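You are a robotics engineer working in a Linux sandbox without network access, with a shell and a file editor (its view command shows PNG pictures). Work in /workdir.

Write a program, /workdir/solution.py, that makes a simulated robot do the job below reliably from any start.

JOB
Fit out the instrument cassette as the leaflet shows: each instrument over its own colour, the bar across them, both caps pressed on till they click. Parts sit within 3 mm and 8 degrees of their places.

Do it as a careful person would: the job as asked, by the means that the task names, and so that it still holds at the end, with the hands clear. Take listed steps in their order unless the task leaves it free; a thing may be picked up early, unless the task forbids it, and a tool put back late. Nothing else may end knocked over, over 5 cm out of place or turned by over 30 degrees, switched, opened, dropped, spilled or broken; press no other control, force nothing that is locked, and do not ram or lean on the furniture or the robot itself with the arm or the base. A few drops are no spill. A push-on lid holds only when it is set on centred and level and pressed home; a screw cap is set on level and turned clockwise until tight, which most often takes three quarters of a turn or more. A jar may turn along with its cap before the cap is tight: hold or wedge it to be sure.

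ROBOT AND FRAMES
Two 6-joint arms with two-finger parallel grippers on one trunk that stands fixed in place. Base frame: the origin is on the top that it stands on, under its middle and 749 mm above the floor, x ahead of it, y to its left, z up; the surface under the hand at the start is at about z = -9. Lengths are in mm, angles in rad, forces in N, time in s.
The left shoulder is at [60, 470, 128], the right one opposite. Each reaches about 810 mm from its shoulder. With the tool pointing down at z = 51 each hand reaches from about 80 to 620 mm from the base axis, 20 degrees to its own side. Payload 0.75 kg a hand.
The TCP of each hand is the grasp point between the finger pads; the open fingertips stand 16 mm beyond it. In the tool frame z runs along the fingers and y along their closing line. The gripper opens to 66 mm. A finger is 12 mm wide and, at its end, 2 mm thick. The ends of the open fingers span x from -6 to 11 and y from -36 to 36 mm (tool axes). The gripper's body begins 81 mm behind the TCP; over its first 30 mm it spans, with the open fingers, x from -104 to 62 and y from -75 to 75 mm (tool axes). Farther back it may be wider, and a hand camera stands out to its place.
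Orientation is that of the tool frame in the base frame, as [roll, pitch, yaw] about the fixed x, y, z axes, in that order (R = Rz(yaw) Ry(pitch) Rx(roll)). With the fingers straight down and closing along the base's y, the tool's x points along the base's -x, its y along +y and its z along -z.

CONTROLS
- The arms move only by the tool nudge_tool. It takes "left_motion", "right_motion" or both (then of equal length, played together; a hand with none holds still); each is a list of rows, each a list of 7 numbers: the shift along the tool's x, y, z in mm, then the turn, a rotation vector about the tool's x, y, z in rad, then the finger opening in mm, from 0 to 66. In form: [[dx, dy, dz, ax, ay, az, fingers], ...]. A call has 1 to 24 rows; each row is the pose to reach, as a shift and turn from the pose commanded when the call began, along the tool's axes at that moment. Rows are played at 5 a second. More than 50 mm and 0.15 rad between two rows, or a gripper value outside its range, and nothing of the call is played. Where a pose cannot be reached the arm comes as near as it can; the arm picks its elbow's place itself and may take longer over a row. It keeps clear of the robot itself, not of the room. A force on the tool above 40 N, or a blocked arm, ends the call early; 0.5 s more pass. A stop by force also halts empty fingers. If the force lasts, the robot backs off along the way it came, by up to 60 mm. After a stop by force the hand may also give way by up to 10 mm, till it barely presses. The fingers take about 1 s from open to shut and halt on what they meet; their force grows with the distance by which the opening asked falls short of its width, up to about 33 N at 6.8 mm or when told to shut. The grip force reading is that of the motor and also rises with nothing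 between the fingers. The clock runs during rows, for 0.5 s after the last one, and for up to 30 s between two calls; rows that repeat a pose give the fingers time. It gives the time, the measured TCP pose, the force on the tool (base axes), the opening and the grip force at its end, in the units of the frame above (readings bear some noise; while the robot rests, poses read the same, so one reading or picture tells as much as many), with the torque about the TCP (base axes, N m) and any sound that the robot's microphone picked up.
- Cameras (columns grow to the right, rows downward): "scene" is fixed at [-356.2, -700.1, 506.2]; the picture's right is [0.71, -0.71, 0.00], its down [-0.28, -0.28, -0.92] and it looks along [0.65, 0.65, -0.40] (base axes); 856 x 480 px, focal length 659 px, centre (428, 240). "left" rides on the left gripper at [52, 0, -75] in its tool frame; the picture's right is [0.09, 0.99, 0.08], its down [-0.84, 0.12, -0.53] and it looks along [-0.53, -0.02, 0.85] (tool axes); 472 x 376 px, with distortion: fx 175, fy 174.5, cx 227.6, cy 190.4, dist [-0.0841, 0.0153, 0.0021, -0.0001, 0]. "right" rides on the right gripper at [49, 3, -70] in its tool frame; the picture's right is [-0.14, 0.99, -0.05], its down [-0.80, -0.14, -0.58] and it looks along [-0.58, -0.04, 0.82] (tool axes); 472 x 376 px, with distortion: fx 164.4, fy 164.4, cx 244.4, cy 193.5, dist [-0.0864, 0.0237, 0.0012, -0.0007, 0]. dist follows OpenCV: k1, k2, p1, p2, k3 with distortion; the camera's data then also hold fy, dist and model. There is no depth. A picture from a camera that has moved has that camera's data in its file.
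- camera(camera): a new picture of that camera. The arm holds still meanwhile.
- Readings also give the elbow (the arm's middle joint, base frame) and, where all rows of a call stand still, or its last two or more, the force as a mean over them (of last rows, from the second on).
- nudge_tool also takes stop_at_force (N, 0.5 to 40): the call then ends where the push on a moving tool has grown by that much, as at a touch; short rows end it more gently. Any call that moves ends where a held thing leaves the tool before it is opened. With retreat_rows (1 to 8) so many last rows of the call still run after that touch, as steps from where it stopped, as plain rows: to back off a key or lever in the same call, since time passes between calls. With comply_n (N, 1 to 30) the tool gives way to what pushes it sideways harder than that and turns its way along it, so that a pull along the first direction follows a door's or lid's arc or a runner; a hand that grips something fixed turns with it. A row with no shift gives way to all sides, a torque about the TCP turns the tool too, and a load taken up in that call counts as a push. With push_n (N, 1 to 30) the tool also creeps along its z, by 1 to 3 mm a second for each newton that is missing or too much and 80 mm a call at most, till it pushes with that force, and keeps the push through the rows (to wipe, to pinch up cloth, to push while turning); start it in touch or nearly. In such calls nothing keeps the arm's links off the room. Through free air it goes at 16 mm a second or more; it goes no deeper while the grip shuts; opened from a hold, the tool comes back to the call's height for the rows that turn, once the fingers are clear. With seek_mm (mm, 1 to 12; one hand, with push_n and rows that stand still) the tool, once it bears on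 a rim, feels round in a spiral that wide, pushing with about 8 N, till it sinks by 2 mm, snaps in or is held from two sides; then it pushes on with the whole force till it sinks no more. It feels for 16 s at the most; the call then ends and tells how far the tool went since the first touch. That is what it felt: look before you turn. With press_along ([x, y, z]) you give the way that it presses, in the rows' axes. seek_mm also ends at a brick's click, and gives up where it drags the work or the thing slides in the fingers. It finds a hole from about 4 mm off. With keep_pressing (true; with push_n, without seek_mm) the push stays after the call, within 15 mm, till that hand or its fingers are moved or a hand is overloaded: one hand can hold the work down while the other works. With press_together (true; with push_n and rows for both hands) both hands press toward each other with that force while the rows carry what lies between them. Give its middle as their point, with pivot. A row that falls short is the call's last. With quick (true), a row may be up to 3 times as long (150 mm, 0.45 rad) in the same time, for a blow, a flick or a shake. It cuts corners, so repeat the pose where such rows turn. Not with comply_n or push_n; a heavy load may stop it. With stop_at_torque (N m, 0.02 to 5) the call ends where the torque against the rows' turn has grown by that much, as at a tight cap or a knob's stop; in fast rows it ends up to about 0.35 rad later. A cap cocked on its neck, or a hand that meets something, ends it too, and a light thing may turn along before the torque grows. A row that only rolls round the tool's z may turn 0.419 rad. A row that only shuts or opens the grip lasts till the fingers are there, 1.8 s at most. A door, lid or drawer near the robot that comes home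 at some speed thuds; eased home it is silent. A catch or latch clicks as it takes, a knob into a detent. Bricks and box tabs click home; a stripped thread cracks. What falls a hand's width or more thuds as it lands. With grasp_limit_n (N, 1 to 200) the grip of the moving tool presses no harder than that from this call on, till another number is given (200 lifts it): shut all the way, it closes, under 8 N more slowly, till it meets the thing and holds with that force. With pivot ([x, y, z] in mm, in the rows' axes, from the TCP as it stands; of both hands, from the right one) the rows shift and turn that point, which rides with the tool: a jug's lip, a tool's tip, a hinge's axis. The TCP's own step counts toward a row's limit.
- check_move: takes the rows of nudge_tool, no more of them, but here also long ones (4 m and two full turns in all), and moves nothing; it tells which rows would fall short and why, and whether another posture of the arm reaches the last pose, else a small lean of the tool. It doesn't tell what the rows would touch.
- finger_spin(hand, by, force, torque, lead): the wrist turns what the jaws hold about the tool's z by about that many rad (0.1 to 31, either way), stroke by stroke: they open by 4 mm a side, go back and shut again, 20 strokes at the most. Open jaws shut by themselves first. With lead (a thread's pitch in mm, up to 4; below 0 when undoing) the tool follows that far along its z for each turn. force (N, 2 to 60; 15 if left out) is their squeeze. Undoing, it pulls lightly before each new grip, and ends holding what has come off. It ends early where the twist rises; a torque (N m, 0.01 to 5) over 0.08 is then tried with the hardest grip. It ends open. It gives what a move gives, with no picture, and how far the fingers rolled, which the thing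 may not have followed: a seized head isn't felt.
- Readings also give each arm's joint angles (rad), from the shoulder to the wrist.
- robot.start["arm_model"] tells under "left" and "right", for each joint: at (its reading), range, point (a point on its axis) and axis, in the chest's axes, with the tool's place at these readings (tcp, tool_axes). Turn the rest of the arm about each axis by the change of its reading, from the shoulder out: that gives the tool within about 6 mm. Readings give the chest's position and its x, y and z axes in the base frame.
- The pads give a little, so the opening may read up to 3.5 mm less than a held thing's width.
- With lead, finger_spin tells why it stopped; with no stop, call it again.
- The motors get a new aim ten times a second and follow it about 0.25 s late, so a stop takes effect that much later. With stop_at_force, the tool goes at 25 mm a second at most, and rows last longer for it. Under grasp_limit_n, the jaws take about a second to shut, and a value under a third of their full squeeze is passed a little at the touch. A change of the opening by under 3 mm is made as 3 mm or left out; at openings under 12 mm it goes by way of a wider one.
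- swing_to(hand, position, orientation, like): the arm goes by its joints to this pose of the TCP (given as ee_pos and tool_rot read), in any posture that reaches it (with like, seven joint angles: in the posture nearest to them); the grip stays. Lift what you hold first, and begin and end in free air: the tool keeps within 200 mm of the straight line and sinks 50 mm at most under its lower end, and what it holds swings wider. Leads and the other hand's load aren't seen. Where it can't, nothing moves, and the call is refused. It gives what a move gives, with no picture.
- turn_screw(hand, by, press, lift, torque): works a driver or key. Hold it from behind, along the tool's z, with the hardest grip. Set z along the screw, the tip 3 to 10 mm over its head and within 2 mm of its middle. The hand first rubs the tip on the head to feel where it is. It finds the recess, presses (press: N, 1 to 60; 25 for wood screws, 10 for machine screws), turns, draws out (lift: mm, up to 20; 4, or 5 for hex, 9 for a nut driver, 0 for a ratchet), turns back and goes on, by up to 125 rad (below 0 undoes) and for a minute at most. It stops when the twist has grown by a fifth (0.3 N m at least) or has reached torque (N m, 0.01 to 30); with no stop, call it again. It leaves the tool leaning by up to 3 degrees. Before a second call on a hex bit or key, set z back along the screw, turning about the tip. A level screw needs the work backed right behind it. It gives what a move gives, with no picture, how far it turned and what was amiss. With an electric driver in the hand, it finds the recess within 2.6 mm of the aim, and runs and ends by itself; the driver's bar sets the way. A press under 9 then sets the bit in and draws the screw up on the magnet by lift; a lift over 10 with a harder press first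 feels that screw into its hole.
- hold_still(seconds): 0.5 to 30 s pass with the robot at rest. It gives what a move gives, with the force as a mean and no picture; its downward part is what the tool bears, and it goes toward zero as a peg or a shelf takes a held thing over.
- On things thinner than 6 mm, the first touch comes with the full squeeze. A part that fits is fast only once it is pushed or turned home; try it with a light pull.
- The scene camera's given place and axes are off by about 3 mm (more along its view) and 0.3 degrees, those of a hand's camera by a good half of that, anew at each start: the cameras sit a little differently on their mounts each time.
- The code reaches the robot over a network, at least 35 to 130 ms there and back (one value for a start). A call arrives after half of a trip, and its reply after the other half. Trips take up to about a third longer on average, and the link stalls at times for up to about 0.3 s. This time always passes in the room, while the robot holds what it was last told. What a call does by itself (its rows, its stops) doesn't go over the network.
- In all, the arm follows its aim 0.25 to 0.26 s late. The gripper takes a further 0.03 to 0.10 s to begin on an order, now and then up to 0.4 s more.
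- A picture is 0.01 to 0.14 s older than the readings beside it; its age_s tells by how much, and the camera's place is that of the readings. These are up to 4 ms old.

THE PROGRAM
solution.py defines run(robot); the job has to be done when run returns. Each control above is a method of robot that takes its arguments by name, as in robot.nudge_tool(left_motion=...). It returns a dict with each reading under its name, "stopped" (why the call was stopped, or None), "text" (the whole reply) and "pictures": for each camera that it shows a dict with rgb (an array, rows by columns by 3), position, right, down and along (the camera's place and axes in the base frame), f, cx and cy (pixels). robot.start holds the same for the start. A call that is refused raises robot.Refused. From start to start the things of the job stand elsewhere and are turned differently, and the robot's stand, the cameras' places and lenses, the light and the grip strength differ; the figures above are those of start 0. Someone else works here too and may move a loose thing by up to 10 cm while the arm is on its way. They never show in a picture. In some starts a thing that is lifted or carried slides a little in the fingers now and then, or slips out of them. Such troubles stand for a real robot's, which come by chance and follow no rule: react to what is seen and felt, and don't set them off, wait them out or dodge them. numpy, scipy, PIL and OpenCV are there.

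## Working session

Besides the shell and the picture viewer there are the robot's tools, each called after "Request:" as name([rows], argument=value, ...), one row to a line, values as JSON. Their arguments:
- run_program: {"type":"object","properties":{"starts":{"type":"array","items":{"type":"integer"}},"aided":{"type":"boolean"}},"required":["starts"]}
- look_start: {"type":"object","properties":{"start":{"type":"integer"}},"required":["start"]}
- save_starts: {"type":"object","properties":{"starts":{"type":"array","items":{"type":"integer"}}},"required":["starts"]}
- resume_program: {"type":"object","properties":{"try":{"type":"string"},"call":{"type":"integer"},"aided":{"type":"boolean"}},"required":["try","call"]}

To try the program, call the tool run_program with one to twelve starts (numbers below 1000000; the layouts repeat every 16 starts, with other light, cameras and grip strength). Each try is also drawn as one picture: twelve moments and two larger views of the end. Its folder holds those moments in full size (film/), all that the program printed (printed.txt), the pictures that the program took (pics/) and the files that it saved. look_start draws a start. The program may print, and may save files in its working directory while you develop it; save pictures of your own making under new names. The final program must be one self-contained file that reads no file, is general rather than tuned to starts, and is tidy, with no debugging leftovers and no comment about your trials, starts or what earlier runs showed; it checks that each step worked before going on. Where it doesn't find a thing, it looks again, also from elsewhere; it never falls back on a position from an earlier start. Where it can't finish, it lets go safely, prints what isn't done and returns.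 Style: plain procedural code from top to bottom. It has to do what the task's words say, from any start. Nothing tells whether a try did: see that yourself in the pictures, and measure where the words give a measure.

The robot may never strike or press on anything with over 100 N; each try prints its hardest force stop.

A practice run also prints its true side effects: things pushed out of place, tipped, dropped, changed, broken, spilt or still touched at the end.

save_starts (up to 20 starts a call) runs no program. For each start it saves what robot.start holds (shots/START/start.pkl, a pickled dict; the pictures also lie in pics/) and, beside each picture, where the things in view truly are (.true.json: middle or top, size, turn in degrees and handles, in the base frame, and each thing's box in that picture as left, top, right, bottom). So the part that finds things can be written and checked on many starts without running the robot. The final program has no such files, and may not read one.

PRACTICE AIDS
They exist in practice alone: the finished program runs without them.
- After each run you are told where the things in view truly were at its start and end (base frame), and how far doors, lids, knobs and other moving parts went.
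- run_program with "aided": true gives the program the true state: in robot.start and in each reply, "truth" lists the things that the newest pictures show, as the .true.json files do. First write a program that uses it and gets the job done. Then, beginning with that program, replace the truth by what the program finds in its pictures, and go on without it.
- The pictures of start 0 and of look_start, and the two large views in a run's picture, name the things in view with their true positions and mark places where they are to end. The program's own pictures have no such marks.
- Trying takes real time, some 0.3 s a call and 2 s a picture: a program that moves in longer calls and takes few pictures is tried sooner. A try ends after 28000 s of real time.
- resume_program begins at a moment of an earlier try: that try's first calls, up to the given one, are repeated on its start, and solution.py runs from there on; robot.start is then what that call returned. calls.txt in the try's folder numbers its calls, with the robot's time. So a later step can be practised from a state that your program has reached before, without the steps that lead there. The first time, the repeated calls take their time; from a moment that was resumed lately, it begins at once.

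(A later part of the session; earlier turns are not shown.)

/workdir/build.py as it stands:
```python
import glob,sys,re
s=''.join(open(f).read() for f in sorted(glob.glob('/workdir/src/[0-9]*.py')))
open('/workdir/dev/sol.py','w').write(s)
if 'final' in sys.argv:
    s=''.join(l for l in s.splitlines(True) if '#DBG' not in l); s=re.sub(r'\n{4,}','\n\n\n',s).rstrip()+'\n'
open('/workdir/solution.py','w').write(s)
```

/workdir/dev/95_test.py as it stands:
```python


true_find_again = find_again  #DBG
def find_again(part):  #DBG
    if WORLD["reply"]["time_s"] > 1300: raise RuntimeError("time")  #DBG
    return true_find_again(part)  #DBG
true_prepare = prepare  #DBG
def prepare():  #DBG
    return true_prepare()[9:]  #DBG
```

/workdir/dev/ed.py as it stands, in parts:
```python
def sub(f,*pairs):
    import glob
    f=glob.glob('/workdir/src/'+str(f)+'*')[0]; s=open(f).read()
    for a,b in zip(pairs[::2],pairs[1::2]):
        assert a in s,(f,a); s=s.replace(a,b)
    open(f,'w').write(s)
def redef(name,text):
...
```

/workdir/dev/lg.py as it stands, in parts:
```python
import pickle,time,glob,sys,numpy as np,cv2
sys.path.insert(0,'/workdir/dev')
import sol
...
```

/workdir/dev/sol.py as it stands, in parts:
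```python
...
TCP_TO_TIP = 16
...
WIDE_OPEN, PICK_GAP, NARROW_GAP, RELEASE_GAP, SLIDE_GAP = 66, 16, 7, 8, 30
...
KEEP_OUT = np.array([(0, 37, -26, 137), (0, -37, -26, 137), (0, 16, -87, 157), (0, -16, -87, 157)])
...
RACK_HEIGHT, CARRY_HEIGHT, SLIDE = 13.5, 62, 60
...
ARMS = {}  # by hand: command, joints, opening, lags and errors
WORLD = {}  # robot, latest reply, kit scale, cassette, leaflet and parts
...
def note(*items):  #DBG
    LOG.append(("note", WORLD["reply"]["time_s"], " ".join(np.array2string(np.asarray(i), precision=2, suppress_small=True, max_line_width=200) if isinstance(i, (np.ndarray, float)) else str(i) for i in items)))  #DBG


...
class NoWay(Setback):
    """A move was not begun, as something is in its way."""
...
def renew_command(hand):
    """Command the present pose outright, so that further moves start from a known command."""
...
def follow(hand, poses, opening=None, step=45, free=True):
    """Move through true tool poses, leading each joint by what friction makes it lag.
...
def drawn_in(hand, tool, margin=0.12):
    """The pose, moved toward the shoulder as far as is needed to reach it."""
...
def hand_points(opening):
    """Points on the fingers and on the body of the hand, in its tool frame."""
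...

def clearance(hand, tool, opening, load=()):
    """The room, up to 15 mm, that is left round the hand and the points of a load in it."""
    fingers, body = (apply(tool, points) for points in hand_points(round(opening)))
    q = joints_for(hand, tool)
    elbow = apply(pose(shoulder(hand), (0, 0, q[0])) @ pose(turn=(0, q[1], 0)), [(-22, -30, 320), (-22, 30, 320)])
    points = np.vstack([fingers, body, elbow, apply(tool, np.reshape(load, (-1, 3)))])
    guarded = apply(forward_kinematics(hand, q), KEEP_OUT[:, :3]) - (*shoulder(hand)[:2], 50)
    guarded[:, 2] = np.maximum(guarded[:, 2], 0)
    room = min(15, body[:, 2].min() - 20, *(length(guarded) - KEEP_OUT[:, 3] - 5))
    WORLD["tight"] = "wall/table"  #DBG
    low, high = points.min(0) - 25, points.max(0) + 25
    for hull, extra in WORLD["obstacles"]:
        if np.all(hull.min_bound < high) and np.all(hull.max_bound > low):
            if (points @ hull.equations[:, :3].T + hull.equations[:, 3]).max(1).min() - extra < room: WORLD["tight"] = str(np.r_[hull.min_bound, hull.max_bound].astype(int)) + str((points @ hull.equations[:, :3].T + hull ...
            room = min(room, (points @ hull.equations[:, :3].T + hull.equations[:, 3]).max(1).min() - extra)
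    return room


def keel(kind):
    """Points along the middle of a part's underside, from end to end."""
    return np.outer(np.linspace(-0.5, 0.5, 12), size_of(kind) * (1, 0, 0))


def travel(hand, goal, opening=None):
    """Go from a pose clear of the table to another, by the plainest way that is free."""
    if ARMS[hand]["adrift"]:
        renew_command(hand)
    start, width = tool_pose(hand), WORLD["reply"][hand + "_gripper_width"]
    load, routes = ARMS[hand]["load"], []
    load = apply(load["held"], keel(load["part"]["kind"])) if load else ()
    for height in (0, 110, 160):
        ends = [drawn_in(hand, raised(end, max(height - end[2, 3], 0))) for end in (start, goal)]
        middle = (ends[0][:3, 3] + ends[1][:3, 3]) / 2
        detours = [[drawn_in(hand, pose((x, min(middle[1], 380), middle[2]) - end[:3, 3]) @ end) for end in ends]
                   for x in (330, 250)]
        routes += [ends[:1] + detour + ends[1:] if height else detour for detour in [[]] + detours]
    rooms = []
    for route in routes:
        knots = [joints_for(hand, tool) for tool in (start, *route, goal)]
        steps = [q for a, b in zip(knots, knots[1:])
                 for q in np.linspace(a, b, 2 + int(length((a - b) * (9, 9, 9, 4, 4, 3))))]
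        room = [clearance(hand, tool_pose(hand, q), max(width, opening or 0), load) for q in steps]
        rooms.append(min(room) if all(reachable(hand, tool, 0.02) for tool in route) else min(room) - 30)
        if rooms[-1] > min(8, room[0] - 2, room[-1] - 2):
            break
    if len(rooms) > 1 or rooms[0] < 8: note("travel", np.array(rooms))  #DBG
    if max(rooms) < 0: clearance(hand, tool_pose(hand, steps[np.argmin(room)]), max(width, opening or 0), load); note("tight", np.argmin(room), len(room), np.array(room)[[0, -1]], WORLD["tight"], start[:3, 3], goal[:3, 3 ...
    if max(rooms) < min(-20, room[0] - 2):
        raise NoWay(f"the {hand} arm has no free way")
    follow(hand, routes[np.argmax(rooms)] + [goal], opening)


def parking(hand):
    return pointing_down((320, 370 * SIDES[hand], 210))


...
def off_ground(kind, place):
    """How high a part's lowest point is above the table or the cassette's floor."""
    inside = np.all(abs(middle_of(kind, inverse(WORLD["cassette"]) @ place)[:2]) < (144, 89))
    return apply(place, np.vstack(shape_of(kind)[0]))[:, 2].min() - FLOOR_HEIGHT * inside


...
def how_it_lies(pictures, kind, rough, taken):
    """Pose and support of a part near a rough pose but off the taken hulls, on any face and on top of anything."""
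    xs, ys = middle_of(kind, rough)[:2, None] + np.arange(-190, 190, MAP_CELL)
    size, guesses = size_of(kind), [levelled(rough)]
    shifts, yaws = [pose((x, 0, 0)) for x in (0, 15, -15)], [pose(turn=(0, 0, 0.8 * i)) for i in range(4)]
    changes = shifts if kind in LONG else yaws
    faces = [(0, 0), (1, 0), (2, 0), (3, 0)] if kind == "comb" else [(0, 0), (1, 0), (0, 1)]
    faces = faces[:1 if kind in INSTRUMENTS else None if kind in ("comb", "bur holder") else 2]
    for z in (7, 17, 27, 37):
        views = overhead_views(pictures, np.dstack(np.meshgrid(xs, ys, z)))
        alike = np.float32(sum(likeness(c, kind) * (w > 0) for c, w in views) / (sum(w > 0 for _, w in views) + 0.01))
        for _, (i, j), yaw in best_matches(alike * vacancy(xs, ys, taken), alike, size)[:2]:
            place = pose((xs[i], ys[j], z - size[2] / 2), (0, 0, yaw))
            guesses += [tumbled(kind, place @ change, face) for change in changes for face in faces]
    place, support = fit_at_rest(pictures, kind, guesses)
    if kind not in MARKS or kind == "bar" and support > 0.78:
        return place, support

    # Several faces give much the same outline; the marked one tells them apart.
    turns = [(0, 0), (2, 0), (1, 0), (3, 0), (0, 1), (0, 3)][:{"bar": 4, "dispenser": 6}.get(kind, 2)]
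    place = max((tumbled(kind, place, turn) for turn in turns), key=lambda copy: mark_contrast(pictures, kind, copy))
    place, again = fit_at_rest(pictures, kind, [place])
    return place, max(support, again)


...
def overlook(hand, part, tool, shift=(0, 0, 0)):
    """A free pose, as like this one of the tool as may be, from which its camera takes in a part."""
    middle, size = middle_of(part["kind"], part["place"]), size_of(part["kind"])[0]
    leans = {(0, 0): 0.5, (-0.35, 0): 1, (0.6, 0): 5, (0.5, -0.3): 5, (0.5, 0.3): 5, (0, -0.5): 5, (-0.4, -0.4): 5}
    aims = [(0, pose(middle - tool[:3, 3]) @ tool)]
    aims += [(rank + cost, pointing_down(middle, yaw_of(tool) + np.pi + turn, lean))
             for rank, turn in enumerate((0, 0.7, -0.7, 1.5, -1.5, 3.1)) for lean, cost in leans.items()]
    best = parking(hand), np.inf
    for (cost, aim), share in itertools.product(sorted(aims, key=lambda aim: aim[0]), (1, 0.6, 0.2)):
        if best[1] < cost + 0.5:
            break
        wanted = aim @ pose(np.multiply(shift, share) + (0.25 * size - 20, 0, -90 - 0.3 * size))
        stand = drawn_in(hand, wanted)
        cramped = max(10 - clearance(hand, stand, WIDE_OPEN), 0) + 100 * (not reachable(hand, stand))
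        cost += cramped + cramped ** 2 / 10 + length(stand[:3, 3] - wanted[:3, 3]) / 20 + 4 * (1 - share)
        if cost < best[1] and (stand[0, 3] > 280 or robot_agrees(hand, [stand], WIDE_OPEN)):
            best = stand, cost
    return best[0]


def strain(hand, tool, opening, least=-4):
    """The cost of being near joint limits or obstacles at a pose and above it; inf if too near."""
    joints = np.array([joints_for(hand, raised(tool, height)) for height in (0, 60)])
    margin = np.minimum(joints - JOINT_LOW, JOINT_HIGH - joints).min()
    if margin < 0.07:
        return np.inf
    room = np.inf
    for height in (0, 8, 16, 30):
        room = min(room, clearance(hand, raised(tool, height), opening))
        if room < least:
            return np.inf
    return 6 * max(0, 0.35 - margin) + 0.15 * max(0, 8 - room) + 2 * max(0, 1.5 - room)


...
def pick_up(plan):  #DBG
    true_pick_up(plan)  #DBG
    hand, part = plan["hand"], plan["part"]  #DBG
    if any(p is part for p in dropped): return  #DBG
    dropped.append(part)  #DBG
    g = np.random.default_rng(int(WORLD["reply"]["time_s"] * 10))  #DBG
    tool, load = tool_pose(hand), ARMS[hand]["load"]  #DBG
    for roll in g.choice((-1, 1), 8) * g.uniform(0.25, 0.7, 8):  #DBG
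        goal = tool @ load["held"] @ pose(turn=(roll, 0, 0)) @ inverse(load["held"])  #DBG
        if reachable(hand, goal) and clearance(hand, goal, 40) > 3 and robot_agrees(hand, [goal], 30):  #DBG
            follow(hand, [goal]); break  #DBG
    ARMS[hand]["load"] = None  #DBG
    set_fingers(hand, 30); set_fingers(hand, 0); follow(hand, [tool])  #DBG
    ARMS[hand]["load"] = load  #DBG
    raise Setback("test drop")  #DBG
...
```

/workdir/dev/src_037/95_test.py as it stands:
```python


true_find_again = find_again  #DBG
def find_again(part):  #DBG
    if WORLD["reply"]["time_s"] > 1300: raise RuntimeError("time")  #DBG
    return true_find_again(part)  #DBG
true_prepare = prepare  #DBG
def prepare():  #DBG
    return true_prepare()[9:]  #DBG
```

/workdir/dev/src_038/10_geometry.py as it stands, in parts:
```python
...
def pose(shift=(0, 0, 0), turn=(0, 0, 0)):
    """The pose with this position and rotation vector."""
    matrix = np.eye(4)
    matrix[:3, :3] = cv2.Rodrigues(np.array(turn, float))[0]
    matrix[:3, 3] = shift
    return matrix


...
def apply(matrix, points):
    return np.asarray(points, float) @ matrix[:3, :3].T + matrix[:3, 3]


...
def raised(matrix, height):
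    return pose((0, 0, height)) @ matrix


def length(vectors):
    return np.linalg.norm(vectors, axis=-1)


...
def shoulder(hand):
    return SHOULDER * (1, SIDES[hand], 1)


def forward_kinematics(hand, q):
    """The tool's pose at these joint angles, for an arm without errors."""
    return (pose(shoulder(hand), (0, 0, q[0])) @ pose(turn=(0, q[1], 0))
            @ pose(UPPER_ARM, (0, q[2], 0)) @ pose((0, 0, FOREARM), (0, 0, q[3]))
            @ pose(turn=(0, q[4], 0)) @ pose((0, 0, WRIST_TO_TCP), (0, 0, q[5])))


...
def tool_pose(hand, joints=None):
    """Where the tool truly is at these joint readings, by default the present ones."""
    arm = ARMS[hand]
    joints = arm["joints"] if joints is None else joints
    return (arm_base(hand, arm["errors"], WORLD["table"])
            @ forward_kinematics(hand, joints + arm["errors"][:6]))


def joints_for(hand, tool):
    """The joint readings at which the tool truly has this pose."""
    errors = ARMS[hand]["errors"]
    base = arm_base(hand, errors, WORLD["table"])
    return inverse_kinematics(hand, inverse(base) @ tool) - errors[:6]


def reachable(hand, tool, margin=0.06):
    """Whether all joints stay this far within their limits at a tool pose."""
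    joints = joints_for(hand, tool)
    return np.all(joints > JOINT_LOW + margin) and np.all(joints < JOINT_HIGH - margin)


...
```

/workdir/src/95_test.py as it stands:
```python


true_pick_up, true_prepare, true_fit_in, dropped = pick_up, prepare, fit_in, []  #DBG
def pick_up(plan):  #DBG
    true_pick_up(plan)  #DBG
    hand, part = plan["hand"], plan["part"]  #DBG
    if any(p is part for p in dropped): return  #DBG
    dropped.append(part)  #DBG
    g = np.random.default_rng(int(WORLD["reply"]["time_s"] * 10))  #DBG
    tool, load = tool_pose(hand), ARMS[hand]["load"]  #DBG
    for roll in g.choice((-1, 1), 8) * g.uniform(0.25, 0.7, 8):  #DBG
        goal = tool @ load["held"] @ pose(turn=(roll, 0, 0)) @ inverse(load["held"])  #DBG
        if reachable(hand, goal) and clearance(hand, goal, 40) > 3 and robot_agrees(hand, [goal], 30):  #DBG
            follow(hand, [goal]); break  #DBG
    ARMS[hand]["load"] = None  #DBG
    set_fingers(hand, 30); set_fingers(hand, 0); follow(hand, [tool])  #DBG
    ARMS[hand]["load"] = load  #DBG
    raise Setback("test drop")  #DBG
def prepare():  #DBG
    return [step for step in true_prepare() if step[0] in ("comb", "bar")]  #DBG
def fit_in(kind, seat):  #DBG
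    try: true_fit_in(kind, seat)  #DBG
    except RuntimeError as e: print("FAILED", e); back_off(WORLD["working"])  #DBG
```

View /workdir/v/a.png

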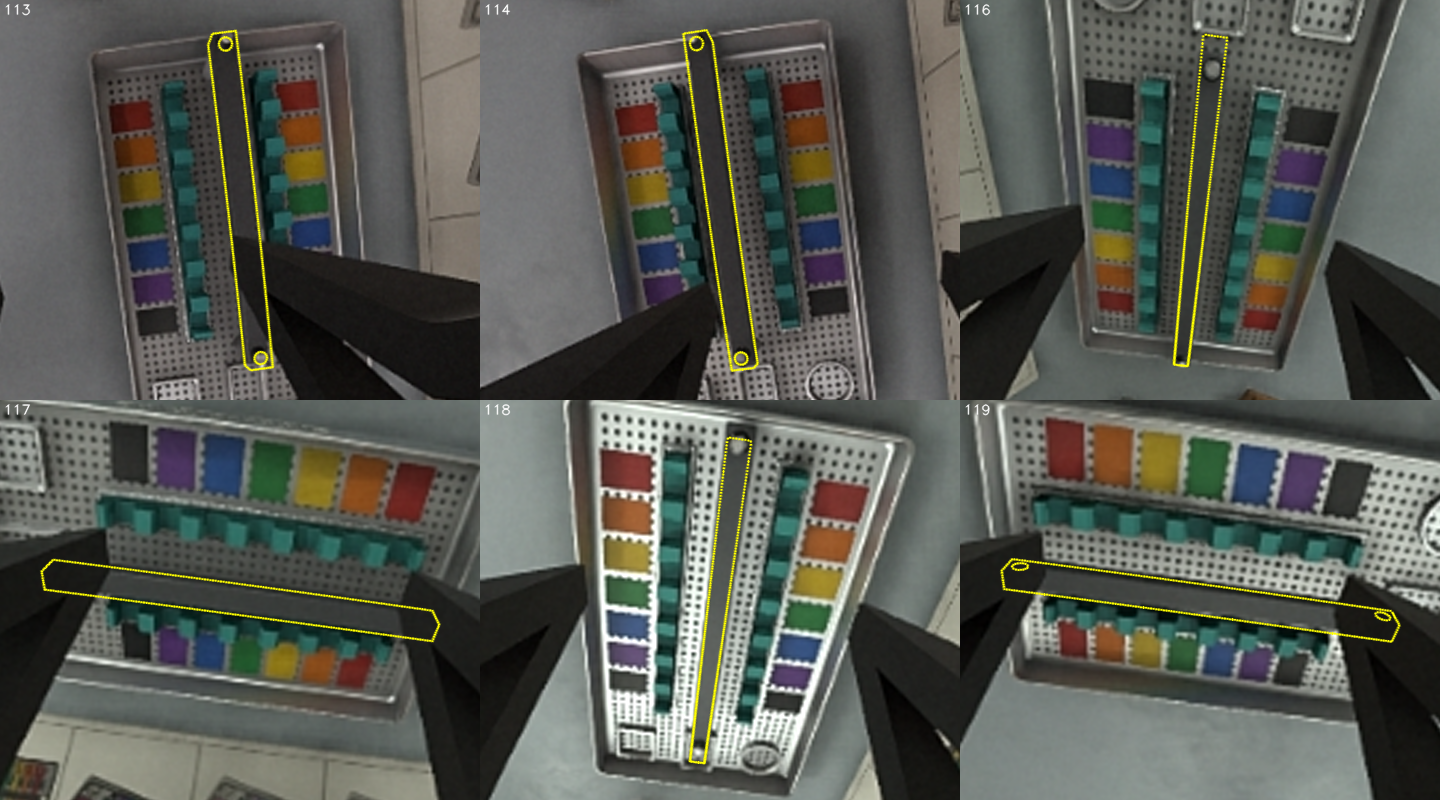

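```bash
cd /workdir && cp -r src dev/src_045 && python3 - <<'E'
import sys; sys.path.insert(0,'/workdir/dev')
from ed import *
sub('60','kind == "bar" and support > 0.78:','kind == "bar" and support > 0.78 and off_ground(kind, place) < 3:')
redef('clearance','''
def clearances(hand, tool, opening, load=()):
    """The room, up to 15 mm, that each obstacle leaves the hand and the points of a load in it."""
    fingers, body = (apply(tool, points) for points in hand_points(round(opening)))
    q = joints_for(hand, tool)
    elbow = apply(pose(shoulder(hand), (0, 0, q[0])) @ pose(turn=(0, q[1], 0)), [(-22, -30, 320), (-22, 30, 320)])
    points = np.vstack([fingers, body, elbow, apply(tool, np.reshape(load, (-1, 3)))])
    guarded = apply(forward_kinematics(hand, q), KEEP_OUT[:, :3]) - (*shoulder(hand)[:2], 50)
    guarded[:, 2] = np.maximum(guarded[:, 2], 0)
    rooms = [body[:, 2].min() - 20, min(length(guarded) - KEEP_OUT[:, 3] - 5)]
    low, high = points.min(0) - 25, points.max(0) + 25
    for hull, extra in WORLD["obstacles"]:
        near = np.all(hull.min_bound < high) and np.all(hull.max_bound > low)
        rooms.append((points @ hull.equations[:, :3].T + hull.equations[:, 3]).max(1).min() - extra if near else 15)
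    return np.minimum(rooms, 15)
''')
redef('travel','''
def travel(hand, goal, opening=None):
    """Go from a pose clear of the table to another, by the plainest way that is free and does not sag.

    A way may come as near to each obstacle as its ends are.
    """
    if ARMS[hand]["adrift"]:
        renew_command(hand)
    start, width = tool_pose(hand), max(WORLD["reply"][hand + "_gripper_width"], opening or 0)
    load, routes, lacks = ARMS[hand]["load"], [[]], []
    load = apply(load["held"], keel(load["part"]["kind"])) if load else [(0, 0, TCP_TO_TIP)]
    for height in (115, 160):
        ends = [drawn_in(hand, raised(end, max(height - end[2, 3], 0))) for end in (start, goal)]
        middle = (ends[0][:3, 3] + ends[1][:3, 3]) / 2
        detours = [[drawn_in(hand, pose((x, min(middle[1], 380), middle[2]) - end[:3, 3]) @ end) for end in ends]
                   for x in (330, 250)]
        routes += [ends[:1] + detour + ends[1:] for detour in [[]] + detours]
    for route in routes:
        knots = [joints_for(hand, tool) for tool in (start, *route, goal)]
        steps = [tool_pose(hand, q) for a, b in zip(knots, knots[1:])
                 for q in np.linspace(a, b, 2 + int(length((a - b) * (9, 9, 9, 4, 4, 3))))]
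        rooms = np.array([[*clearances(hand, tool, width, load), apply(tool, load)[:, 2].min() + 8 - CARRY_HEIGHT]
                          for tool in steps])
        due = np.minimum(rooms[[0, -1]].min(0) - 2, 8)
        lacks.append((due - rooms).max() + 30 * (not all(reachable(hand, tool, 0.02) for tool in route)))
        if lacks[-1] < 0:
            break
    if len(lacks) > 1: note("travel", np.array(lacks), (due - rooms).max(0).argmax() - rooms.shape[1], start[:3, 3].round(), goal[:3, 3].round())  #DBG
    if min(lacks) > 28 or clearances(hand, goal, width).min() < -20:
        raise NoWay(f"the {hand} arm has no free way")
    follow(hand, routes[np.argmin(lacks)] + [goal], opening)
''')
sub('65','clearance(hand, stand, WIDE_OPEN), 0)','clearances(hand, stand, WIDE_OPEN).min(), 0)','min(room, clearance(hand, raised(tool, height), opening))','min(room, *clearances(hand, raised(tool, height), opening))')
sub('95','clearance(hand, goal, 40) > 3','clearances(hand, goal, 40).min() > 3')
E
grep -n "clearance(" src/*.py; grep -n "def drawn_in" -A16 src/10_geometry.py; grep -n "def apply" -A4 src/10_geometry.py; grep -n "travel(" src/*.py | cut -c1-150; grep -h " tight " runs/03[3-8]*/notes.txt runs/04*/notes.txt | cut -d' ' -f3- | cut -c1-150 | sort | uniq | awk '{print}' | grep -E "\[ *-?[0-9.]+ +-(1[5-9]|[2-9][0-9])" | head
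```

```text
15:def apply(matrix, points):
16-    return np.asarray(points, float) @ matrix[:3, :3].T + matrix[:3, 3]
17-
18-
19-def turn_of(matrix):
src/50_obstacles.py:161:def travel(hand, goal, opening=None):
src/50_obstacles.py:199:    travel(hand, parking(hand), WIDE_OPEN)
src/68_look.py:13:            travel(hand, drawn_in(hand, pointing_down(station, -yaw * side)), WIDE_OPEN)
src/68_look.py:50:        travel(hand, drawn_in(hand, stand), WIDE_OPEN)
src/68_look.py:58:    travel(hand, overlook(hand, part, tool, shift), WIDE_OPEN)
src/70_handle.py:39:    travel(hand, raised(pick, hover + 35))
src/70_handle.py:100:    travel(hand, raised(tool, 60))
src/70_handle.py:221:        travel(hand, pose((x, y, z)) @ over_seat(hand, seat, CARRY_HEIGHT - seat[2, 3]))
0 11 [-2575.69 -2435.57] wall/table [  307.61  -375.1  -2623.72] [ 320. -370.  210.]
0 14 [-2638.99 -2435.57] wall/table [  318.12  -372.43 -2687.03] [ 320. -370.  210.]
0 16 [-2703.28 -2435.57] wall/table [  319.1   -370.88 -2751.35] [ 320. -370.  210.]
0 17 [-26.3  15. ] [ 634 -954 -500 2697 1108 1500]457/350/455 [ 594.48 -300.61   83.65] [322.49 104.55  91.37]
0 29 [-3.61 15.  ] [ 630 -952 -500 2693 1110 1500]457/350/455 [ 552.89 -265.83   84.01] [321.99  83.1   91.43]
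1 26 [-0.27 15.  ] [-57 -57   0  57  57 150]399/350/455 [143.86  89.69  73.44] [204.82  39.16  90.13]
11 17 [ 15.   -26.09] [ 498 -157    0  988  282  300]463/350/455 [319.26 103.69 112.09] [ 594.19 -300.38   84.38]
11 17 [ 15.   -26.09] [ 498 -157    0  988  282  300]463/350/455 [319.88 104.37 107.35] [ 594.19 -300.38   84.38]
11 17 [ 15.   -26.09] [ 498 -157    0  988  282  300]463/350/455 [320.19 104.54 101.52] [ 594.19 -300.38   84.38]
16 17 [ 15.   -26.09] [ 634 -954 -500 2697 1108 1500]457/350/455 [318.46 102.   136.43] [ 594.19 -300.38   84.38]
```

```bash
cd /workdir && mv src/95_test.py dev/95_drop.py && python3 build.py && python3 -c "import ast;ast.parse(open('solution.py').read())" && grep -c "test drop" solution.py
```

```text
0
```

Request:
run_program(starts=[109,110,111,112,113,114,115,116,117,118])

```text
start 109: the program ran to its end; ended at 777 s after 573 calls; force stops 0; side effects: none; picture: runs/046_start109/film.png
truly, at the start (base frame, mm): instrument comb middle [349.0, -184.0, 4.0], turned -15.0 degrees; instrument comb middle [353.0, -432.0, 4.0], turned -18.0 degrees; red mirror middle [341.0, 346.0, 13.0], turned -125.0 degrees; orange probe middle [431.0, 478.0, 13.0], turned -124.0 degrees; yellow explorer middle [296.0, 280.0, 13.0], turned -124.0 degrees; green scaler middle [386.0, 412.0, 13.0], turned -124.0 degrees; blue plugger middle [318.0, 313.0, 13.0], turned -124.0 degrees; purple burnisher middle [408.0, 445.0, 13.0], turned -124.0 degrees; black excavator middle [363.0, 379.0, 13.0], turned -124.0 degrees; bur holder middle [567.0, -333.0, 14.0], turned -18.0 degrees; pellet dispenser middle [222.0, -69.0, 11.0], turned 11.0 degrees; hold-down bar middle [399.0, -287.0, 0.0], turned -33.0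 degrees; bar cap middle [230.0, 91.0, 2.0], turned 115.0 degrees; bar cap middle [552.0, 241.0, 2.0], turned 65.0 degrees; instrument cassette middle [403.0, 17.0, 17.0], turned -99.0 degrees; instrument rest middle [363.0, 379.0, 6.0], turned -124.0 degrees
truly, at the end (base frame, mm): instrument comb middle [378.0, 44.0, 8.0], turned -99.0 degrees; instrument comb middle [442.0, 34.0, 8.0], turned -99.0 degrees; red mirror middle [423.0, 115.0, 13.0], turned -99.0 degrees; orange probe middle [417.0, 89.0, 13.0], turned -99.0 degrees; yellow explorer middle [414.0, 64.0, 13.0], turned -99.0 degrees; green scaler middle [409.0, 39.0, 13.0], turned -99.0 degrees; blue plugger middle [406.0, 14.0, 13.0], turned -99.0 degrees; purple burnisher middle [401.0, -12.0, 13.0], turned -99.0 degrees; black excavator middle [398.0, -38.0, 13.0], turned -99.0 degrees; dappen pot middle [443.0, -107.0, 14.0], turned 94.0 degrees; bur holder middle [388.0, -98.0, 18.0], turned 81.0 degrees; pellet dispenser middle [333.0, -90.0, 14.0], turned -8.0 degrees; hold-down bar middle [410.0, 40.0, 26.0], turned -99.0 degrees; bar cap middle [425.0, 141.0, 40.0], turned 38.0 degrees; bar cap middle [393.0, -62.0, 40.0], turned 31.0 degrees; instrument rest middle [363.0, 379.0, 6.0], turned -124.0 degrees
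The cassette is fitted out.

start 110: the program ran to its end; ended at 725 s after 566 calls; force stops 0; side effects: none; picture: runs/046_start110/film.png
truly, at the start (base frame, mm): instrument comb middle [167.0, -26.0, 9.0], turned 107.0 degrees; instrument comb middle [366.0, -93.0, 9.0], turned 24.0 degrees; red mirror middle [395.0, 436.0, 18.0], turned -85.0 degrees; orange probe middle [379.0, 593.0, 18.0], turned -85.0 degrees; yellow explorer middle [401.0, 357.0, 18.0], turned 95.0 degrees; green scaler middle [398.0, 396.0, 18.0], turned -85.0 degrees; blue plugger middle [387.0, 515.0, 18.0], turned -85.0 degrees; purple burnisher middle [383.0, 554.0, 18.0], turned -85.0 degrees; black excavator middle [391.0, 475.0, 18.0], turned -85.0 degrees; dappen pot middle [505.0, -173.0, 15.0], turned 161.0 degrees; bur holder middle [395.0, -305.0, 19.0], turned -176.0 degrees; pellet dispenser middle [513.0, -262.0, 15.0], turned 112.0 degrees; hold-down bar middle [337.0, -237.0, 5.0], turned -17.0 degrees; bar cap middle [508.0, 180.0, 7.0], turned -2.0 degrees; bar cap middle [579.0, 390.0, 7.0], turned -48.0 degrees; instrument cassette middle [392.0, 109.0, 22.0], turned -92.0 degrees
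truly, at the end (base frame, mm): instrument comb middle [429.0, 129.0, 13.0], turned -92.0 degrees; instrument comb middle [365.0, 131.0, 13.0], turned 88.0 degrees; red mirror middle [400.0, 206.0, 18.0], turned -92.0 degrees; orange probe middle [399.0, 180.0, 18.0], turned -92.0 degrees; yellow explorer middle [398.0, 155.0, 18.0], turned -92.0 degrees; green scaler middle [397.0, 130.0, 18.0], turned -92.0 degrees; blue plugger middle [396.0, 105.0, 18.0], turned -92.0 degrees; purple burnisher middle [395.0, 79.0, 18.0], turned -92.0 degrees; black excavator middle [395.0, 53.0, 18.0], turned -92.0 degrees; dappen pot middle [448.0, -10.0, 19.0], turned 165.0 degrees; bur holder middle [393.0, -9.0, 23.0], turned -92.0 degrees; pellet dispenser middle [337.0, -7.0, 19.0], turned 178.0 degrees; hold-down bar middle [397.0, 130.0, 30.0], turned -92.0 degrees; bar cap middle [400.0, 232.0, 44.0], turned -92.0 degrees; bar cap middle [394.0, 28.0, 44.0], turned -76.0 degrees; model premolar middle [298.0, -426.0, 29.0], turned -92.0 degrees
The cassette is fitted out.

start 111: the program ran to its end; ended at 760 s after 573 calls; force stops 0; side effects: none; picture: runs/046_start111/film.png
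truly, at the start (base frame, mm): instrument comb middle [118.0, -96.0, 4.0], turned -3.0 degrees; instrument comb middle [325.0, -134.0, 4.0], turned 3.0 degrees; red mirror middle [270.0, 301.0, 13.0], turned -88.0 degrees; orange probe middle [265.0, 426.0, 13.0], turned -88.0 degrees; yellow explorer middle [262.0, 509.0, 13.0], turned 92.0 degrees; green scaler middle [264.0, 468.0, 13.0], turned 92.0 degrees; blue plugger middle [267.0, 386.0, 13.0], turned -88.0 degrees; purple burnisher middle [268.0, 343.0, 13.0], turned 92.0 degrees; black excavator middle [261.0, 550.0, 13.0], turned -88.0 degrees; bur holder middle [497.0, -224.0, 15.0], turned -153.0 degrees; pellet dispenser middle [549.0, -272.0, 11.0], turned 63.0 degrees; hold-down bar middle [235.0, -211.0, 0.0], turned -6.0 degrees; bar cap middle [375.0, 414.0, 2.0], turned 57.0 degrees; bar cap middle [415.0, 503.0, 2.0], turned -98.0 degrees; instrument cassette middle [304.0, 102.0, 18.0], turned -84.0 degrees; instrument rest middle [265.0, 426.0, 6.0], turned -88.0 degrees
truly, at the end (base frame, mm): instrument comb middle [336.0, 131.0, 8.0], turned 96.0 degrees; instrument comb middle [269.0, 124.0, 8.0], turned 96.0 degrees; red mirror middle [295.0, 207.0, 13.0], turned -84.0 degrees; orange probe middle [298.0, 180.0, 13.0], turned -84.0 degrees; yellow explorer middle [300.0, 154.0, 13.0], turned -85.0 degrees; green scaler middle [303.0, 127.0, 13.0], turned -85.0 degrees; blue plugger middle [305.0, 101.0, 13.0], turned -85.0 degrees; purple burnisher middle [307.0, 74.0, 13.0], turned -84.0 degrees; black excavator middle [310.0, 48.0, 13.0], turned -85.0 degrees; dappen pot middle [374.0, -10.0, 15.0], turned -54.0 degrees; bur holder middle [317.0, -15.0, 19.0], turned 96.0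 degrees; pellet dispenser middle [260.0, -22.0, 15.0], turned 5.0 degrees; hold-down bar middle [302.0, 128.0, 26.0], turned -84.0 degrees; bar cap middle [313.0, 22.0, 41.0], turned -130.0 degrees; bar cap middle [291.0, 235.0, 41.0], turned -39.0 degrees; model molar middle [331.0, -434.0, 25.0], turned -84.0 degrees
608 Trying again: the bar is not where it was
The cassette is fitted out.

start 112: the program ran to its end; ended at 715 s after 538 calls; force stops 0; side effects: none; picture: runs/046_start112/film.png
truly, at the start (base frame, mm): instrument comb middle [419.0, -399.0, 1.0], turned 33.0 degrees; instrument comb middle [184.0, -121.0, 1.0], turned -99.0 degrees; red mirror middle [300.0, 365.0, 10.0], turned -86.0 degrees; orange probe middle [295.0, 444.0, 10.0], turned -86.0 degrees; yellow explorer middle [312.0, 203.0, 10.0], turned 94.0 degrees; green scaler middle [298.0, 404.0, 10.0], turned -86.0 degrees; blue plugger middle [303.0, 324.0, 10.0], turned -86.0 degrees; purple burnisher middle [309.0, 243.0, 10.0], turned 94.0 degrees; black excavator middle [307.0, 283.0, 10.0], turned -86.0 degrees; dappen pot middle [387.0, -271.0, 8.0], turned 80.0 degrees; bur holder middle [343.0, -212.0, 12.0], turned -45.0 degrees; pellet dispenser middle [420.0, -224.0, 8.0], turned -36.0 degrees; hold-down bar middle [258.0, -298.0, -3.0], turned -6.0 degrees; bar cap middle [559.0, 465.0, -1.0], turned -169.0 degrees; bar cap middle [464.0, 256.0, -1.0], turned 51.0 degrees; instrument cassette middle [374.0, 22.0, 15.0], turned -91.0 degrees
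truly, at the end (base frame, mm): instrument comb middle [343.0, 51.0, 5.0], turned 89.0 degrees; instrument comb middle [408.0, 49.0, 5.0], turned -91.0 degrees; red mirror middle [378.0, 128.0, 10.0], turned -91.0 degrees; orange probe middle [377.0, 101.0, 10.0], turned -92.0 degrees; yellow explorer middle [377.0, 75.0, 10.0], turned -92.0 degrees; green scaler middle [376.0, 50.0, 10.0], turned -92.0 degrees; blue plugger middle [375.0, 24.0, 10.0], turned -91.0 degrees; purple burnisher middle [376.0, -2.0, 10.0], turned -91.0 degrees; black excavator middle [374.0, -28.0, 10.0], turned -92.0 degrees; dappen pot middle [427.0, -91.0, 12.0], turned 157.0 degrees; bur holder middle [371.0, -91.0, 15.0], turned 88.0 degrees; pellet dispenser middle [316.0, -89.0, 12.0], turned 179.0 degrees; hold-down bar middle [376.0, 50.0, 23.0], turned -91.0 degrees; bar cap middle [378.0, 153.0, 37.0], turned 59.0 degrees; bar cap middle [373.0, -53.0, 37.0], turned 92.0 degrees; instrument rest middle [303.0, 324.0, 3.0], turned -86.0 degrees
The cassette is fitted out.

start 113: the program ran to its end; ended at 760 s after 600 calls; force stops 0; side effects: none; picture: runs/046_start113/film.png
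truly, at the start (base frame, mm): instrument comb middle [97.0, 139.0, 1.0], turned 24.0 degrees; instrument comb middle [210.0, -182.0, 1.0], turned 34.0 degrees; red mirror middle [276.0, 499.0, 10.0], turned -89.0 degrees; orange probe middle [276.0, 541.0, 10.0], turned -89.0 degrees; yellow explorer middle [283.0, 292.0, 10.0], turned 91.0 degrees; green scaler middle [281.0, 333.0, 10.0], turned -89.0 degrees; blue plugger middle [279.0, 416.0, 10.0], turned -89.0 degrees; purple burnisher middle [281.0, 375.0, 10.0], turned -89.0 degrees; black excavator middle [278.0, 458.0, 10.0], turned -89.0 degrees; dappen pot middle [146.0, -39.0, 7.0], turned 90.0 degrees; bur holder middle [69.0, -224.0, 11.0], turned -45.0 degrees; pellet dispenser middle [304.0, -249.0, 7.0], turned -59.0 degrees; hold-down bar middle [210.0, -106.0, -4.0], turned 12.0 degrees; bar cap middle [385.0, 607.0, -2.0], turned 96.0 degrees; bar cap middle [142.0, 579.0, -2.0], turned 1.0 degrees; instrument cassette middle [310.0, 96.0, 14.0], turned -84.0 degrees
truly, at the end (base frame, mm): instrument comb middle [341.0, 127.0, 5.0], turned -84.0 degrees; instrument comb middle [274.0, 120.0, 5.0], turned -84.0 degrees; red mirror middle [300.0, 202.0, 10.0], turned -84.0 degrees; orange probe middle [302.0, 175.0, 10.0], turned -84.0 degrees; yellow explorer middle [304.0, 149.0, 10.0], turned -84.0 degrees; green scaler middle [307.0, 123.0, 10.0], turned -84.0 degrees; blue plugger middle [310.0, 96.0, 10.0], turned -84.0 degrees; purple burnisher middle [313.0, 70.0, 10.0], turned -84.0 degrees; black excavator middle [315.0, 43.0, 10.0], turned -84.0 degrees; dappen pot middle [379.0, -15.0, 11.0], turned -7.0 degrees; bur holder middle [322.0, -21.0, 15.0], turned 96.0 degrees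; pellet dispenser middle [265.0, -27.0, 11.0], turned 96.0 degrees; hold-down bar middle [307.0, 124.0, 23.0], turned 96.0 degrees; bar cap middle [296.0, 230.0, 37.0], turned -85.0 degrees; bar cap middle [130.0, 561.0, -2.0], turned -37.0 degrees; model molar middle [340.0, -442.0, 19.0], turned -84.0 degrees
672 Trying again: the left arm stopped: stopped in row 3 (left hand): the held thing left the tool; the commanded pose is now the measured one
Traceback (most recent call last):
  File "solution.py", line 1893, in run
    fit_in(*steps[0])
    ~~~~~~^^^^^^^^^^^
  File "solution.py", line 1856, in fit_in
    plan = best_plan(parts, seat)
  File "solution.py", line 1842, in best_plan
    raise RuntimeError("the next part is out of reach" if parts else "the next part was not found")
RuntimeError: the next part is out of reach

Stopped, as the next part is out of reach. Not fitted: cap.

start 114: the program ran to its end; ended at 696 s after 544 calls; force stops 0; side effects: none; picture: runs/046_start114/film.png
truly, at the start (base frame, mm): instrument comb middle [148.0, 90.0, 3.0], turned -80.0 degrees; instrument comb middle [503.0, -174.0, 3.0], turned -137.0 degrees; red mirror middle [265.0, 448.0, 11.0], turned -117.0 degrees; orange probe middle [335.0, 586.0, 11.0], turned -117.0 degrees; yellow explorer middle [230.0, 379.0, 11.0], turned 63.0 degrees; green scaler middle [300.0, 517.0, 11.0], turned -116.0 degrees; blue plugger middle [317.0, 552.0, 11.0], turned -117.0 degrees; purple burnisher middle [282.0, 483.0, 11.0], turned -117.0 degrees; black excavator middle [247.0, 414.0, 11.0], turned -117.0 degrees; dappen pot middle [251.0, -105.0, 9.0], turned -64.0 degrees; bur holder middle [341.0, -72.0, 12.0], turned 3.0 degrees;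 pellet dispenser middle [339.0, -149.0, 9.0], turned 19.0 degrees; hold-down bar middle [285.0, -215.0, -2.0], turned -3.0 degrees; bar cap middle [89.0, 336.0, 0.0], turned 89.0 degrees; bar cap middle [25.0, 166.0, 0.0], turned 58.0 degrees; instrument cassette middle [308.0, 115.0, 15.0], turned -84.0 degrees
truly, at the end (base frame, mm): instrument comb middle [338.0, 141.0, 6.0], turned 96.0 degrees; instrument comb middle [276.0, 135.0, 6.0], turned -84.0 degrees; red mirror middle [298.0, 212.0, 11.0], turned -83.0 degrees; orange probe middle [301.0, 186.0, 11.0], turned -84.0 degrees; yellow explorer middle [305.0, 163.0, 11.0], turned -84.0 degrees; green scaler middle [307.0, 138.0, 11.0], turned -84.0 degrees; blue plugger middle [310.0, 113.0, 11.0], turned -84.0 degrees; purple burnisher middle [311.0, 88.0, 11.0], turned -84.0 degrees; black excavator middle [314.0, 63.0, 11.0], turned -84.0 degrees; dappen pot middle [375.0, 8.0, 12.0], turned 162.0 degrees; bur holder middle [321.0, 4.0, 16.0], turned -84.0 degrees; pellet dispenser middle [268.0, -2.0, 12.0], turned -174.0 degrees; hold-down bar middle [306.0, 138.0, 23.0], turned -84.0 degrees; bar cap middle [317.0, 39.0, 37.0], turned -105.0 degrees; bar cap middle [295.0, 237.0, 37.0], turned -128.0 degrees; model molar middle [340.0, -422.0, 23.0], turned -84.0 degrees
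The cassette is fitted out.

start 115: the program ran to its end; ended at 699 s after 558 calls; force stops 0; side effects: none; picture: runs/046_start115/film.png
truly, at the start (base frame, mm): instrument comb middle [351.0, -366.0, 9.0], turned -177.0 degrees; instrument comb middle [175.0, -315.0, 9.0], turned 2.0 degrees; red mirror middle [318.0, 378.0, 17.0], turned -112.0 degrees; orange probe middle [350.0, 540.0, 18.0], turned -109.0 degrees; yellow explorer middle [270.0, 309.0, 18.0], turned 71.0 degrees; green scaler middle [309.0, 424.0, 18.0], turned -109.0 degrees; blue plugger middle [336.0, 502.0, 18.0], turned -109.0 degrees; purple burnisher middle [322.0, 464.0, 18.0], turned -109.0 degrees; black excavator middle [282.0, 347.0, 18.0], turned -109.0 degrees; dappen pot middle [176.0, -133.0, 15.0], turned 163.0 degrees; bur holder middle [165.0, -204.0, 19.0], turned 17.0 degrees; pellet dispenser middle [393.0, -183.0, 15.0], turned 41.0 degrees; hold-down bar middle [390.0, -278.0, 4.0], turned -11.0 degrees; bar cap middle [497.0, 35.0, 6.0], turned -37.0 degrees; bar cap middle [225.0, 218.0, 6.0], turned -88.0 degrees; instrument rest middle [309.0, 424.0, 11.0], turned -109.0 degrees
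truly, at the end (base frame, mm): instrument comb middle [327.0, 85.0, 13.0], turned -92.0 degrees; instrument comb middle [393.0, 83.0, 13.0], turned -92.0 degrees; red mirror middle [362.0, 162.0, 18.0], turned -92.0 degrees; orange probe middle [361.0, 135.0, 18.0], turned -92.0 degrees; yellow explorer middle [361.0, 109.0, 18.0], turned -92.0 degrees; green scaler middle [361.0, 83.0, 18.0], turned -91.0 degrees; blue plugger middle [359.0, 57.0, 18.0], turned -92.0 degrees; purple burnisher middle [358.0, 30.0, 18.0], turned -92.0 degrees; black excavator middle [359.0, 5.0, 18.0], turned -92.0 degrees; dappen pot middle [411.0, -59.0, 19.0], turned -156.0 degrees; bur holder middle [355.0, -58.0, 23.0], turned -91.0 degrees; pellet dispenser middle [299.0, -57.0, 19.0], turned -1.0 degrees; hold-down bar middle [360.0, 85.0, 30.0], turned -92.0 degrees; bar cap middle [357.0, -21.0, 45.0], turned -93.0 degrees; bar cap middle [362.0, 189.0, 45.0], turned -170.0 degrees; instrument rest middle [309.0, 425.0, 11.0], turned -109.0 degrees
205 Trying again: the comb has moved
The cassette is fitted out.

start 116: the program ran to its end; ended at 753 s after 574 calls; force stops 0; side effects: none; picture: runs/046_start116/film.png
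truly, at the start (base frame, mm): instrument comb middle [472.0, 12.0, 9.0], turned 89.0 degrees; instrument comb middle [133.0, -9.0, 9.0], turned 93.0 degrees; red mirror middle [278.0, 406.0, 18.0], turned -109.0 degrees; orange probe middle [252.0, 329.0, 18.0], turned -109.0 degrees; yellow explorer middle [239.0, 290.0, 18.0], turned 71.0 degrees; green scaler middle [292.0, 444.0, 18.0], turned -109.0 degrees; blue plugger middle [319.0, 520.0, 18.0], turned -109.0 degrees; purple burnisher middle [266.0, 366.0, 18.0], turned -109.0 degrees; black excavator middle [305.0, 482.0, 18.0], turned -109.0 degrees; dappen pot middle [297.0, -167.0, 15.0], turned 92.0 degrees; bur holder middle [524.0, -360.0, 19.0], turned 105.0 degrees; pellet dispenser middle [353.0, -372.0, 15.0], turned -91.0 degrees; hold-down bar middle [362.0, -236.0, 5.0], turned 29.0 degrees; bar cap middle [521.0, 540.0, 6.0], turned 24.0 degrees; bar cap middle [402.0, 309.0, 6.0], turned 106.0 degrees; instrument cassette middle [350.0, 64.0, 22.0], turned -89.0 degrees
truly, at the end (base frame, mm): instrument comb middle [319.0, 87.0, 13.0], turned -89.0 degrees; instrument comb middle [385.0, 87.0, 13.0], turned 91.0 degrees; red mirror middle [352.0, 165.0, 18.0], turned -89.0 degrees; orange probe middle [352.0, 138.0, 18.0], turned -89.0 degrees; yellow explorer middle [352.0, 112.0, 18.0], turned -89.0 degrees; green scaler middle [353.0, 87.0, 18.0], turned -90.0 degrees; blue plugger middle [352.0, 60.0, 18.0], turned -89.0 degrees; purple burnisher middle [351.0, 35.0, 18.0], turned -89.0 degrees; black excavator middle [353.0, 8.0, 18.0], turned -89.0 degrees; dappen pot middle [410.0, -54.0, 19.0], turned -142.0 degrees; bur holder middle [354.0, -54.0, 23.0], turned -89.0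 degrees; pellet dispenser middle [297.0, -55.0, 19.0], turned 93.0 degrees; hold-down bar middle [352.0, 88.0, 30.0], turned 91.0 degrees; bar cap middle [350.0, 192.0, 44.0], turned -132.0 degrees; bar cap middle [353.0, -17.0, 44.0], turned 180.0 degrees; model molar middle [329.0, -472.0, 30.0], turned -89.0 degrees
645 Trying again: the cap has moved
The cassette is fitted out.

start 117: the program ran to its end; ended at 641 s after 494 calls; force stops 0; side effects: none; picture: runs/046_start117/film.png
truly, at the start (base frame, mm): instrument comb middle [299.0, -118.0, 2.0], turned -8.0 degrees; instrument comb middle [144.0, -6.0, 2.0], turned 83.0 degrees; red mirror middle [458.0, 403.0, 11.0], turned -113.0 degrees; orange probe middle [504.0, 511.0, 11.0], turned -113.0 degrees; yellow explorer middle [415.0, 295.0, 11.0], turned 67.0 degrees; green scaler middle [489.0, 475.0, 11.0], turned -113.0 degrees; blue plugger middle [474.0, 440.0, 11.0], turned -113.0 degrees; purple burnisher middle [445.0, 367.0, 11.0], turned -113.0 degrees; black excavator middle [429.0, 331.0, 11.0], turned -113.0 degrees; dappen pot middle [604.0, -153.0, 8.0], turned 92.0 degrees; bur holder middle [112.0, -262.0, 12.0], turned 121.0 degrees; pellet dispenser middle [281.0, -292.0, 8.0], turned -63.0 degrees; hold-down bar middle [319.0, -206.0, -2.0], turned -22.0 degrees; bar cap middle [264.0, 286.0, 0.0], turned -76.0 degrees; bar cap middle [156.0, 349.0, 0.0], turned -77.0 degrees; instrument rest middle [459.0, 403.0, 4.0], turned -113.0 degrees
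truly, at the end (base frame, mm): instrument comb middle [402.0, 116.0, 6.0], turned -91.0 degrees; instrument comb middle [339.0, 118.0, 6.0], turned -91.0 degrees; red mirror middle [373.0, 193.0, 11.0], turned -92.0 degrees; orange probe middle [372.0, 166.0, 11.0], turned -92.0 degrees; yellow explorer middle [371.0, 141.0, 11.0], turned -92.0 degrees; green scaler middle [371.0, 117.0, 11.0], turned -92.0 degrees; blue plugger middle [370.0, 91.0, 11.0], turned -92.0 degrees; purple burnisher middle [370.0, 66.0, 11.0], turned -92.0 degrees; black excavator middle [369.0, 41.0, 11.0], turned -92.0 degrees; dappen pot middle [604.0, -153.0, 8.0], turned 92.0 degrees; bur holder middle [367.0, -19.0, 16.0], turned -91.0 degrees; pellet dispenser middle [313.0, -18.0, 12.0], turned -92.0 degrees; hold-down bar middle [319.0, -206.0, -2.0], turned -22.0 degrees; bar cap middle [264.0, 286.0, 0.0], turned -76.0 degrees; bar cap middle [156.0, 349.0, 0.0], turned -77.0 degrees; model molar middle [340.0, -421.0, 23.0], turned -95.0 degrees
Traceback (most recent call last):
  File "solution.py", line 1893, in run
    fit_in(*steps[0])
    ~~~~~~^^^^^^^^^^^
  File "solution.py", line 1856, in fit_in
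    plan = best_plan(parts, seat)
  File "solution.py", line 1842, in best_plan
    raise RuntimeError("the next part is out of reach" if parts else "the next part was not found")
RuntimeError: the next part was not found

Stopped, as the next part was not found. Not fitted: pot, bar, cap, cap.

start 118: the program ran to its end; ended at 697 s after 536 calls; force stops 0; side effects: none; picture: runs/046_start118/film.png
truly, at the start (base frame, mm): instrument comb middle [507.0, -302.0, 9.0], turned 148.0 degrees; instrument comb middle [188.0, -258.0, 9.0], turned -28.0 degrees; red mirror middle [356.0, 332.0, 17.0], turned -98.0 degrees; orange probe middle [372.0, 448.0, 17.0], turned -98.0 degrees; yellow explorer middle [344.0, 254.0, 17.0], turned 82.0 degrees; green scaler middle [367.0, 409.0, 17.0], turned 82.0 degrees; blue plugger middle [378.0, 486.0, 17.0], turned -98.0 degrees; purple burnisher middle [361.0, 371.0, 17.0], turned -98.0 degrees; black excavator middle [350.0, 293.0, 17.0], turned -98.0 degrees; dappen pot middle [140.0, -66.0, 15.0], turned 102.0 degrees; bur holder middle [158.0, 10.0, 18.0], turned -82.0 degrees; pellet dispenser middle [403.0, -169.0, 15.0], turned -82.0 degrees; hold-down bar middle [390.0, -217.0, 5.0], turned 12.0 degrees; bar cap middle [488.0, 445.0, 6.0], turned 149.0 degrees; bar cap middle [455.0, 262.0, 6.0], turned 103.0 degrees; instrument rest middle [361.0, 371.0, 11.0], turned -98.0 degrees
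truly, at the end (base frame, mm): instrument comb middle [382.0, 98.0, 12.0], turned -92.0 degrees; instrument comb middle [318.0, 100.0, 12.0], turned -92.0 degrees; red mirror middle [352.0, 174.0, 17.0], turned -92.0 degrees; orange probe middle [351.0, 148.0, 17.0], turned -92.0 degrees; yellow explorer middle [350.0, 123.0, 17.0], turned -92.0 degrees; green scaler middle [351.0, 98.0, 17.0], turned -92.0 degrees; blue plugger middle [349.0, 73.0, 17.0], turned -92.0 degrees; purple burnisher middle [347.0, 49.0, 17.0], turned -92.0 degrees; black excavator middle [346.0, 23.0, 17.0], turned -92.0 degrees; dappen pot middle [400.0, -39.0, 18.0], turned -77.0 degrees; bur holder middle [346.0, -37.0, 22.0], turned 88.0 degrees; pellet dispenser middle [292.0, -36.0, 18.0], turned -91.0 degrees; hold-down bar middle [350.0, 99.0, 29.0], turned 88.0 degrees; bar cap middle [347.0, -1.0, 43.0], turned 176.0 degrees; bar cap middle [353.0, 200.0, 43.0], turned -14.0 degrees; model molar middle [309.0, -466.0, 27.0], turned -92.0 degrees
The cassette is fitted out.
```

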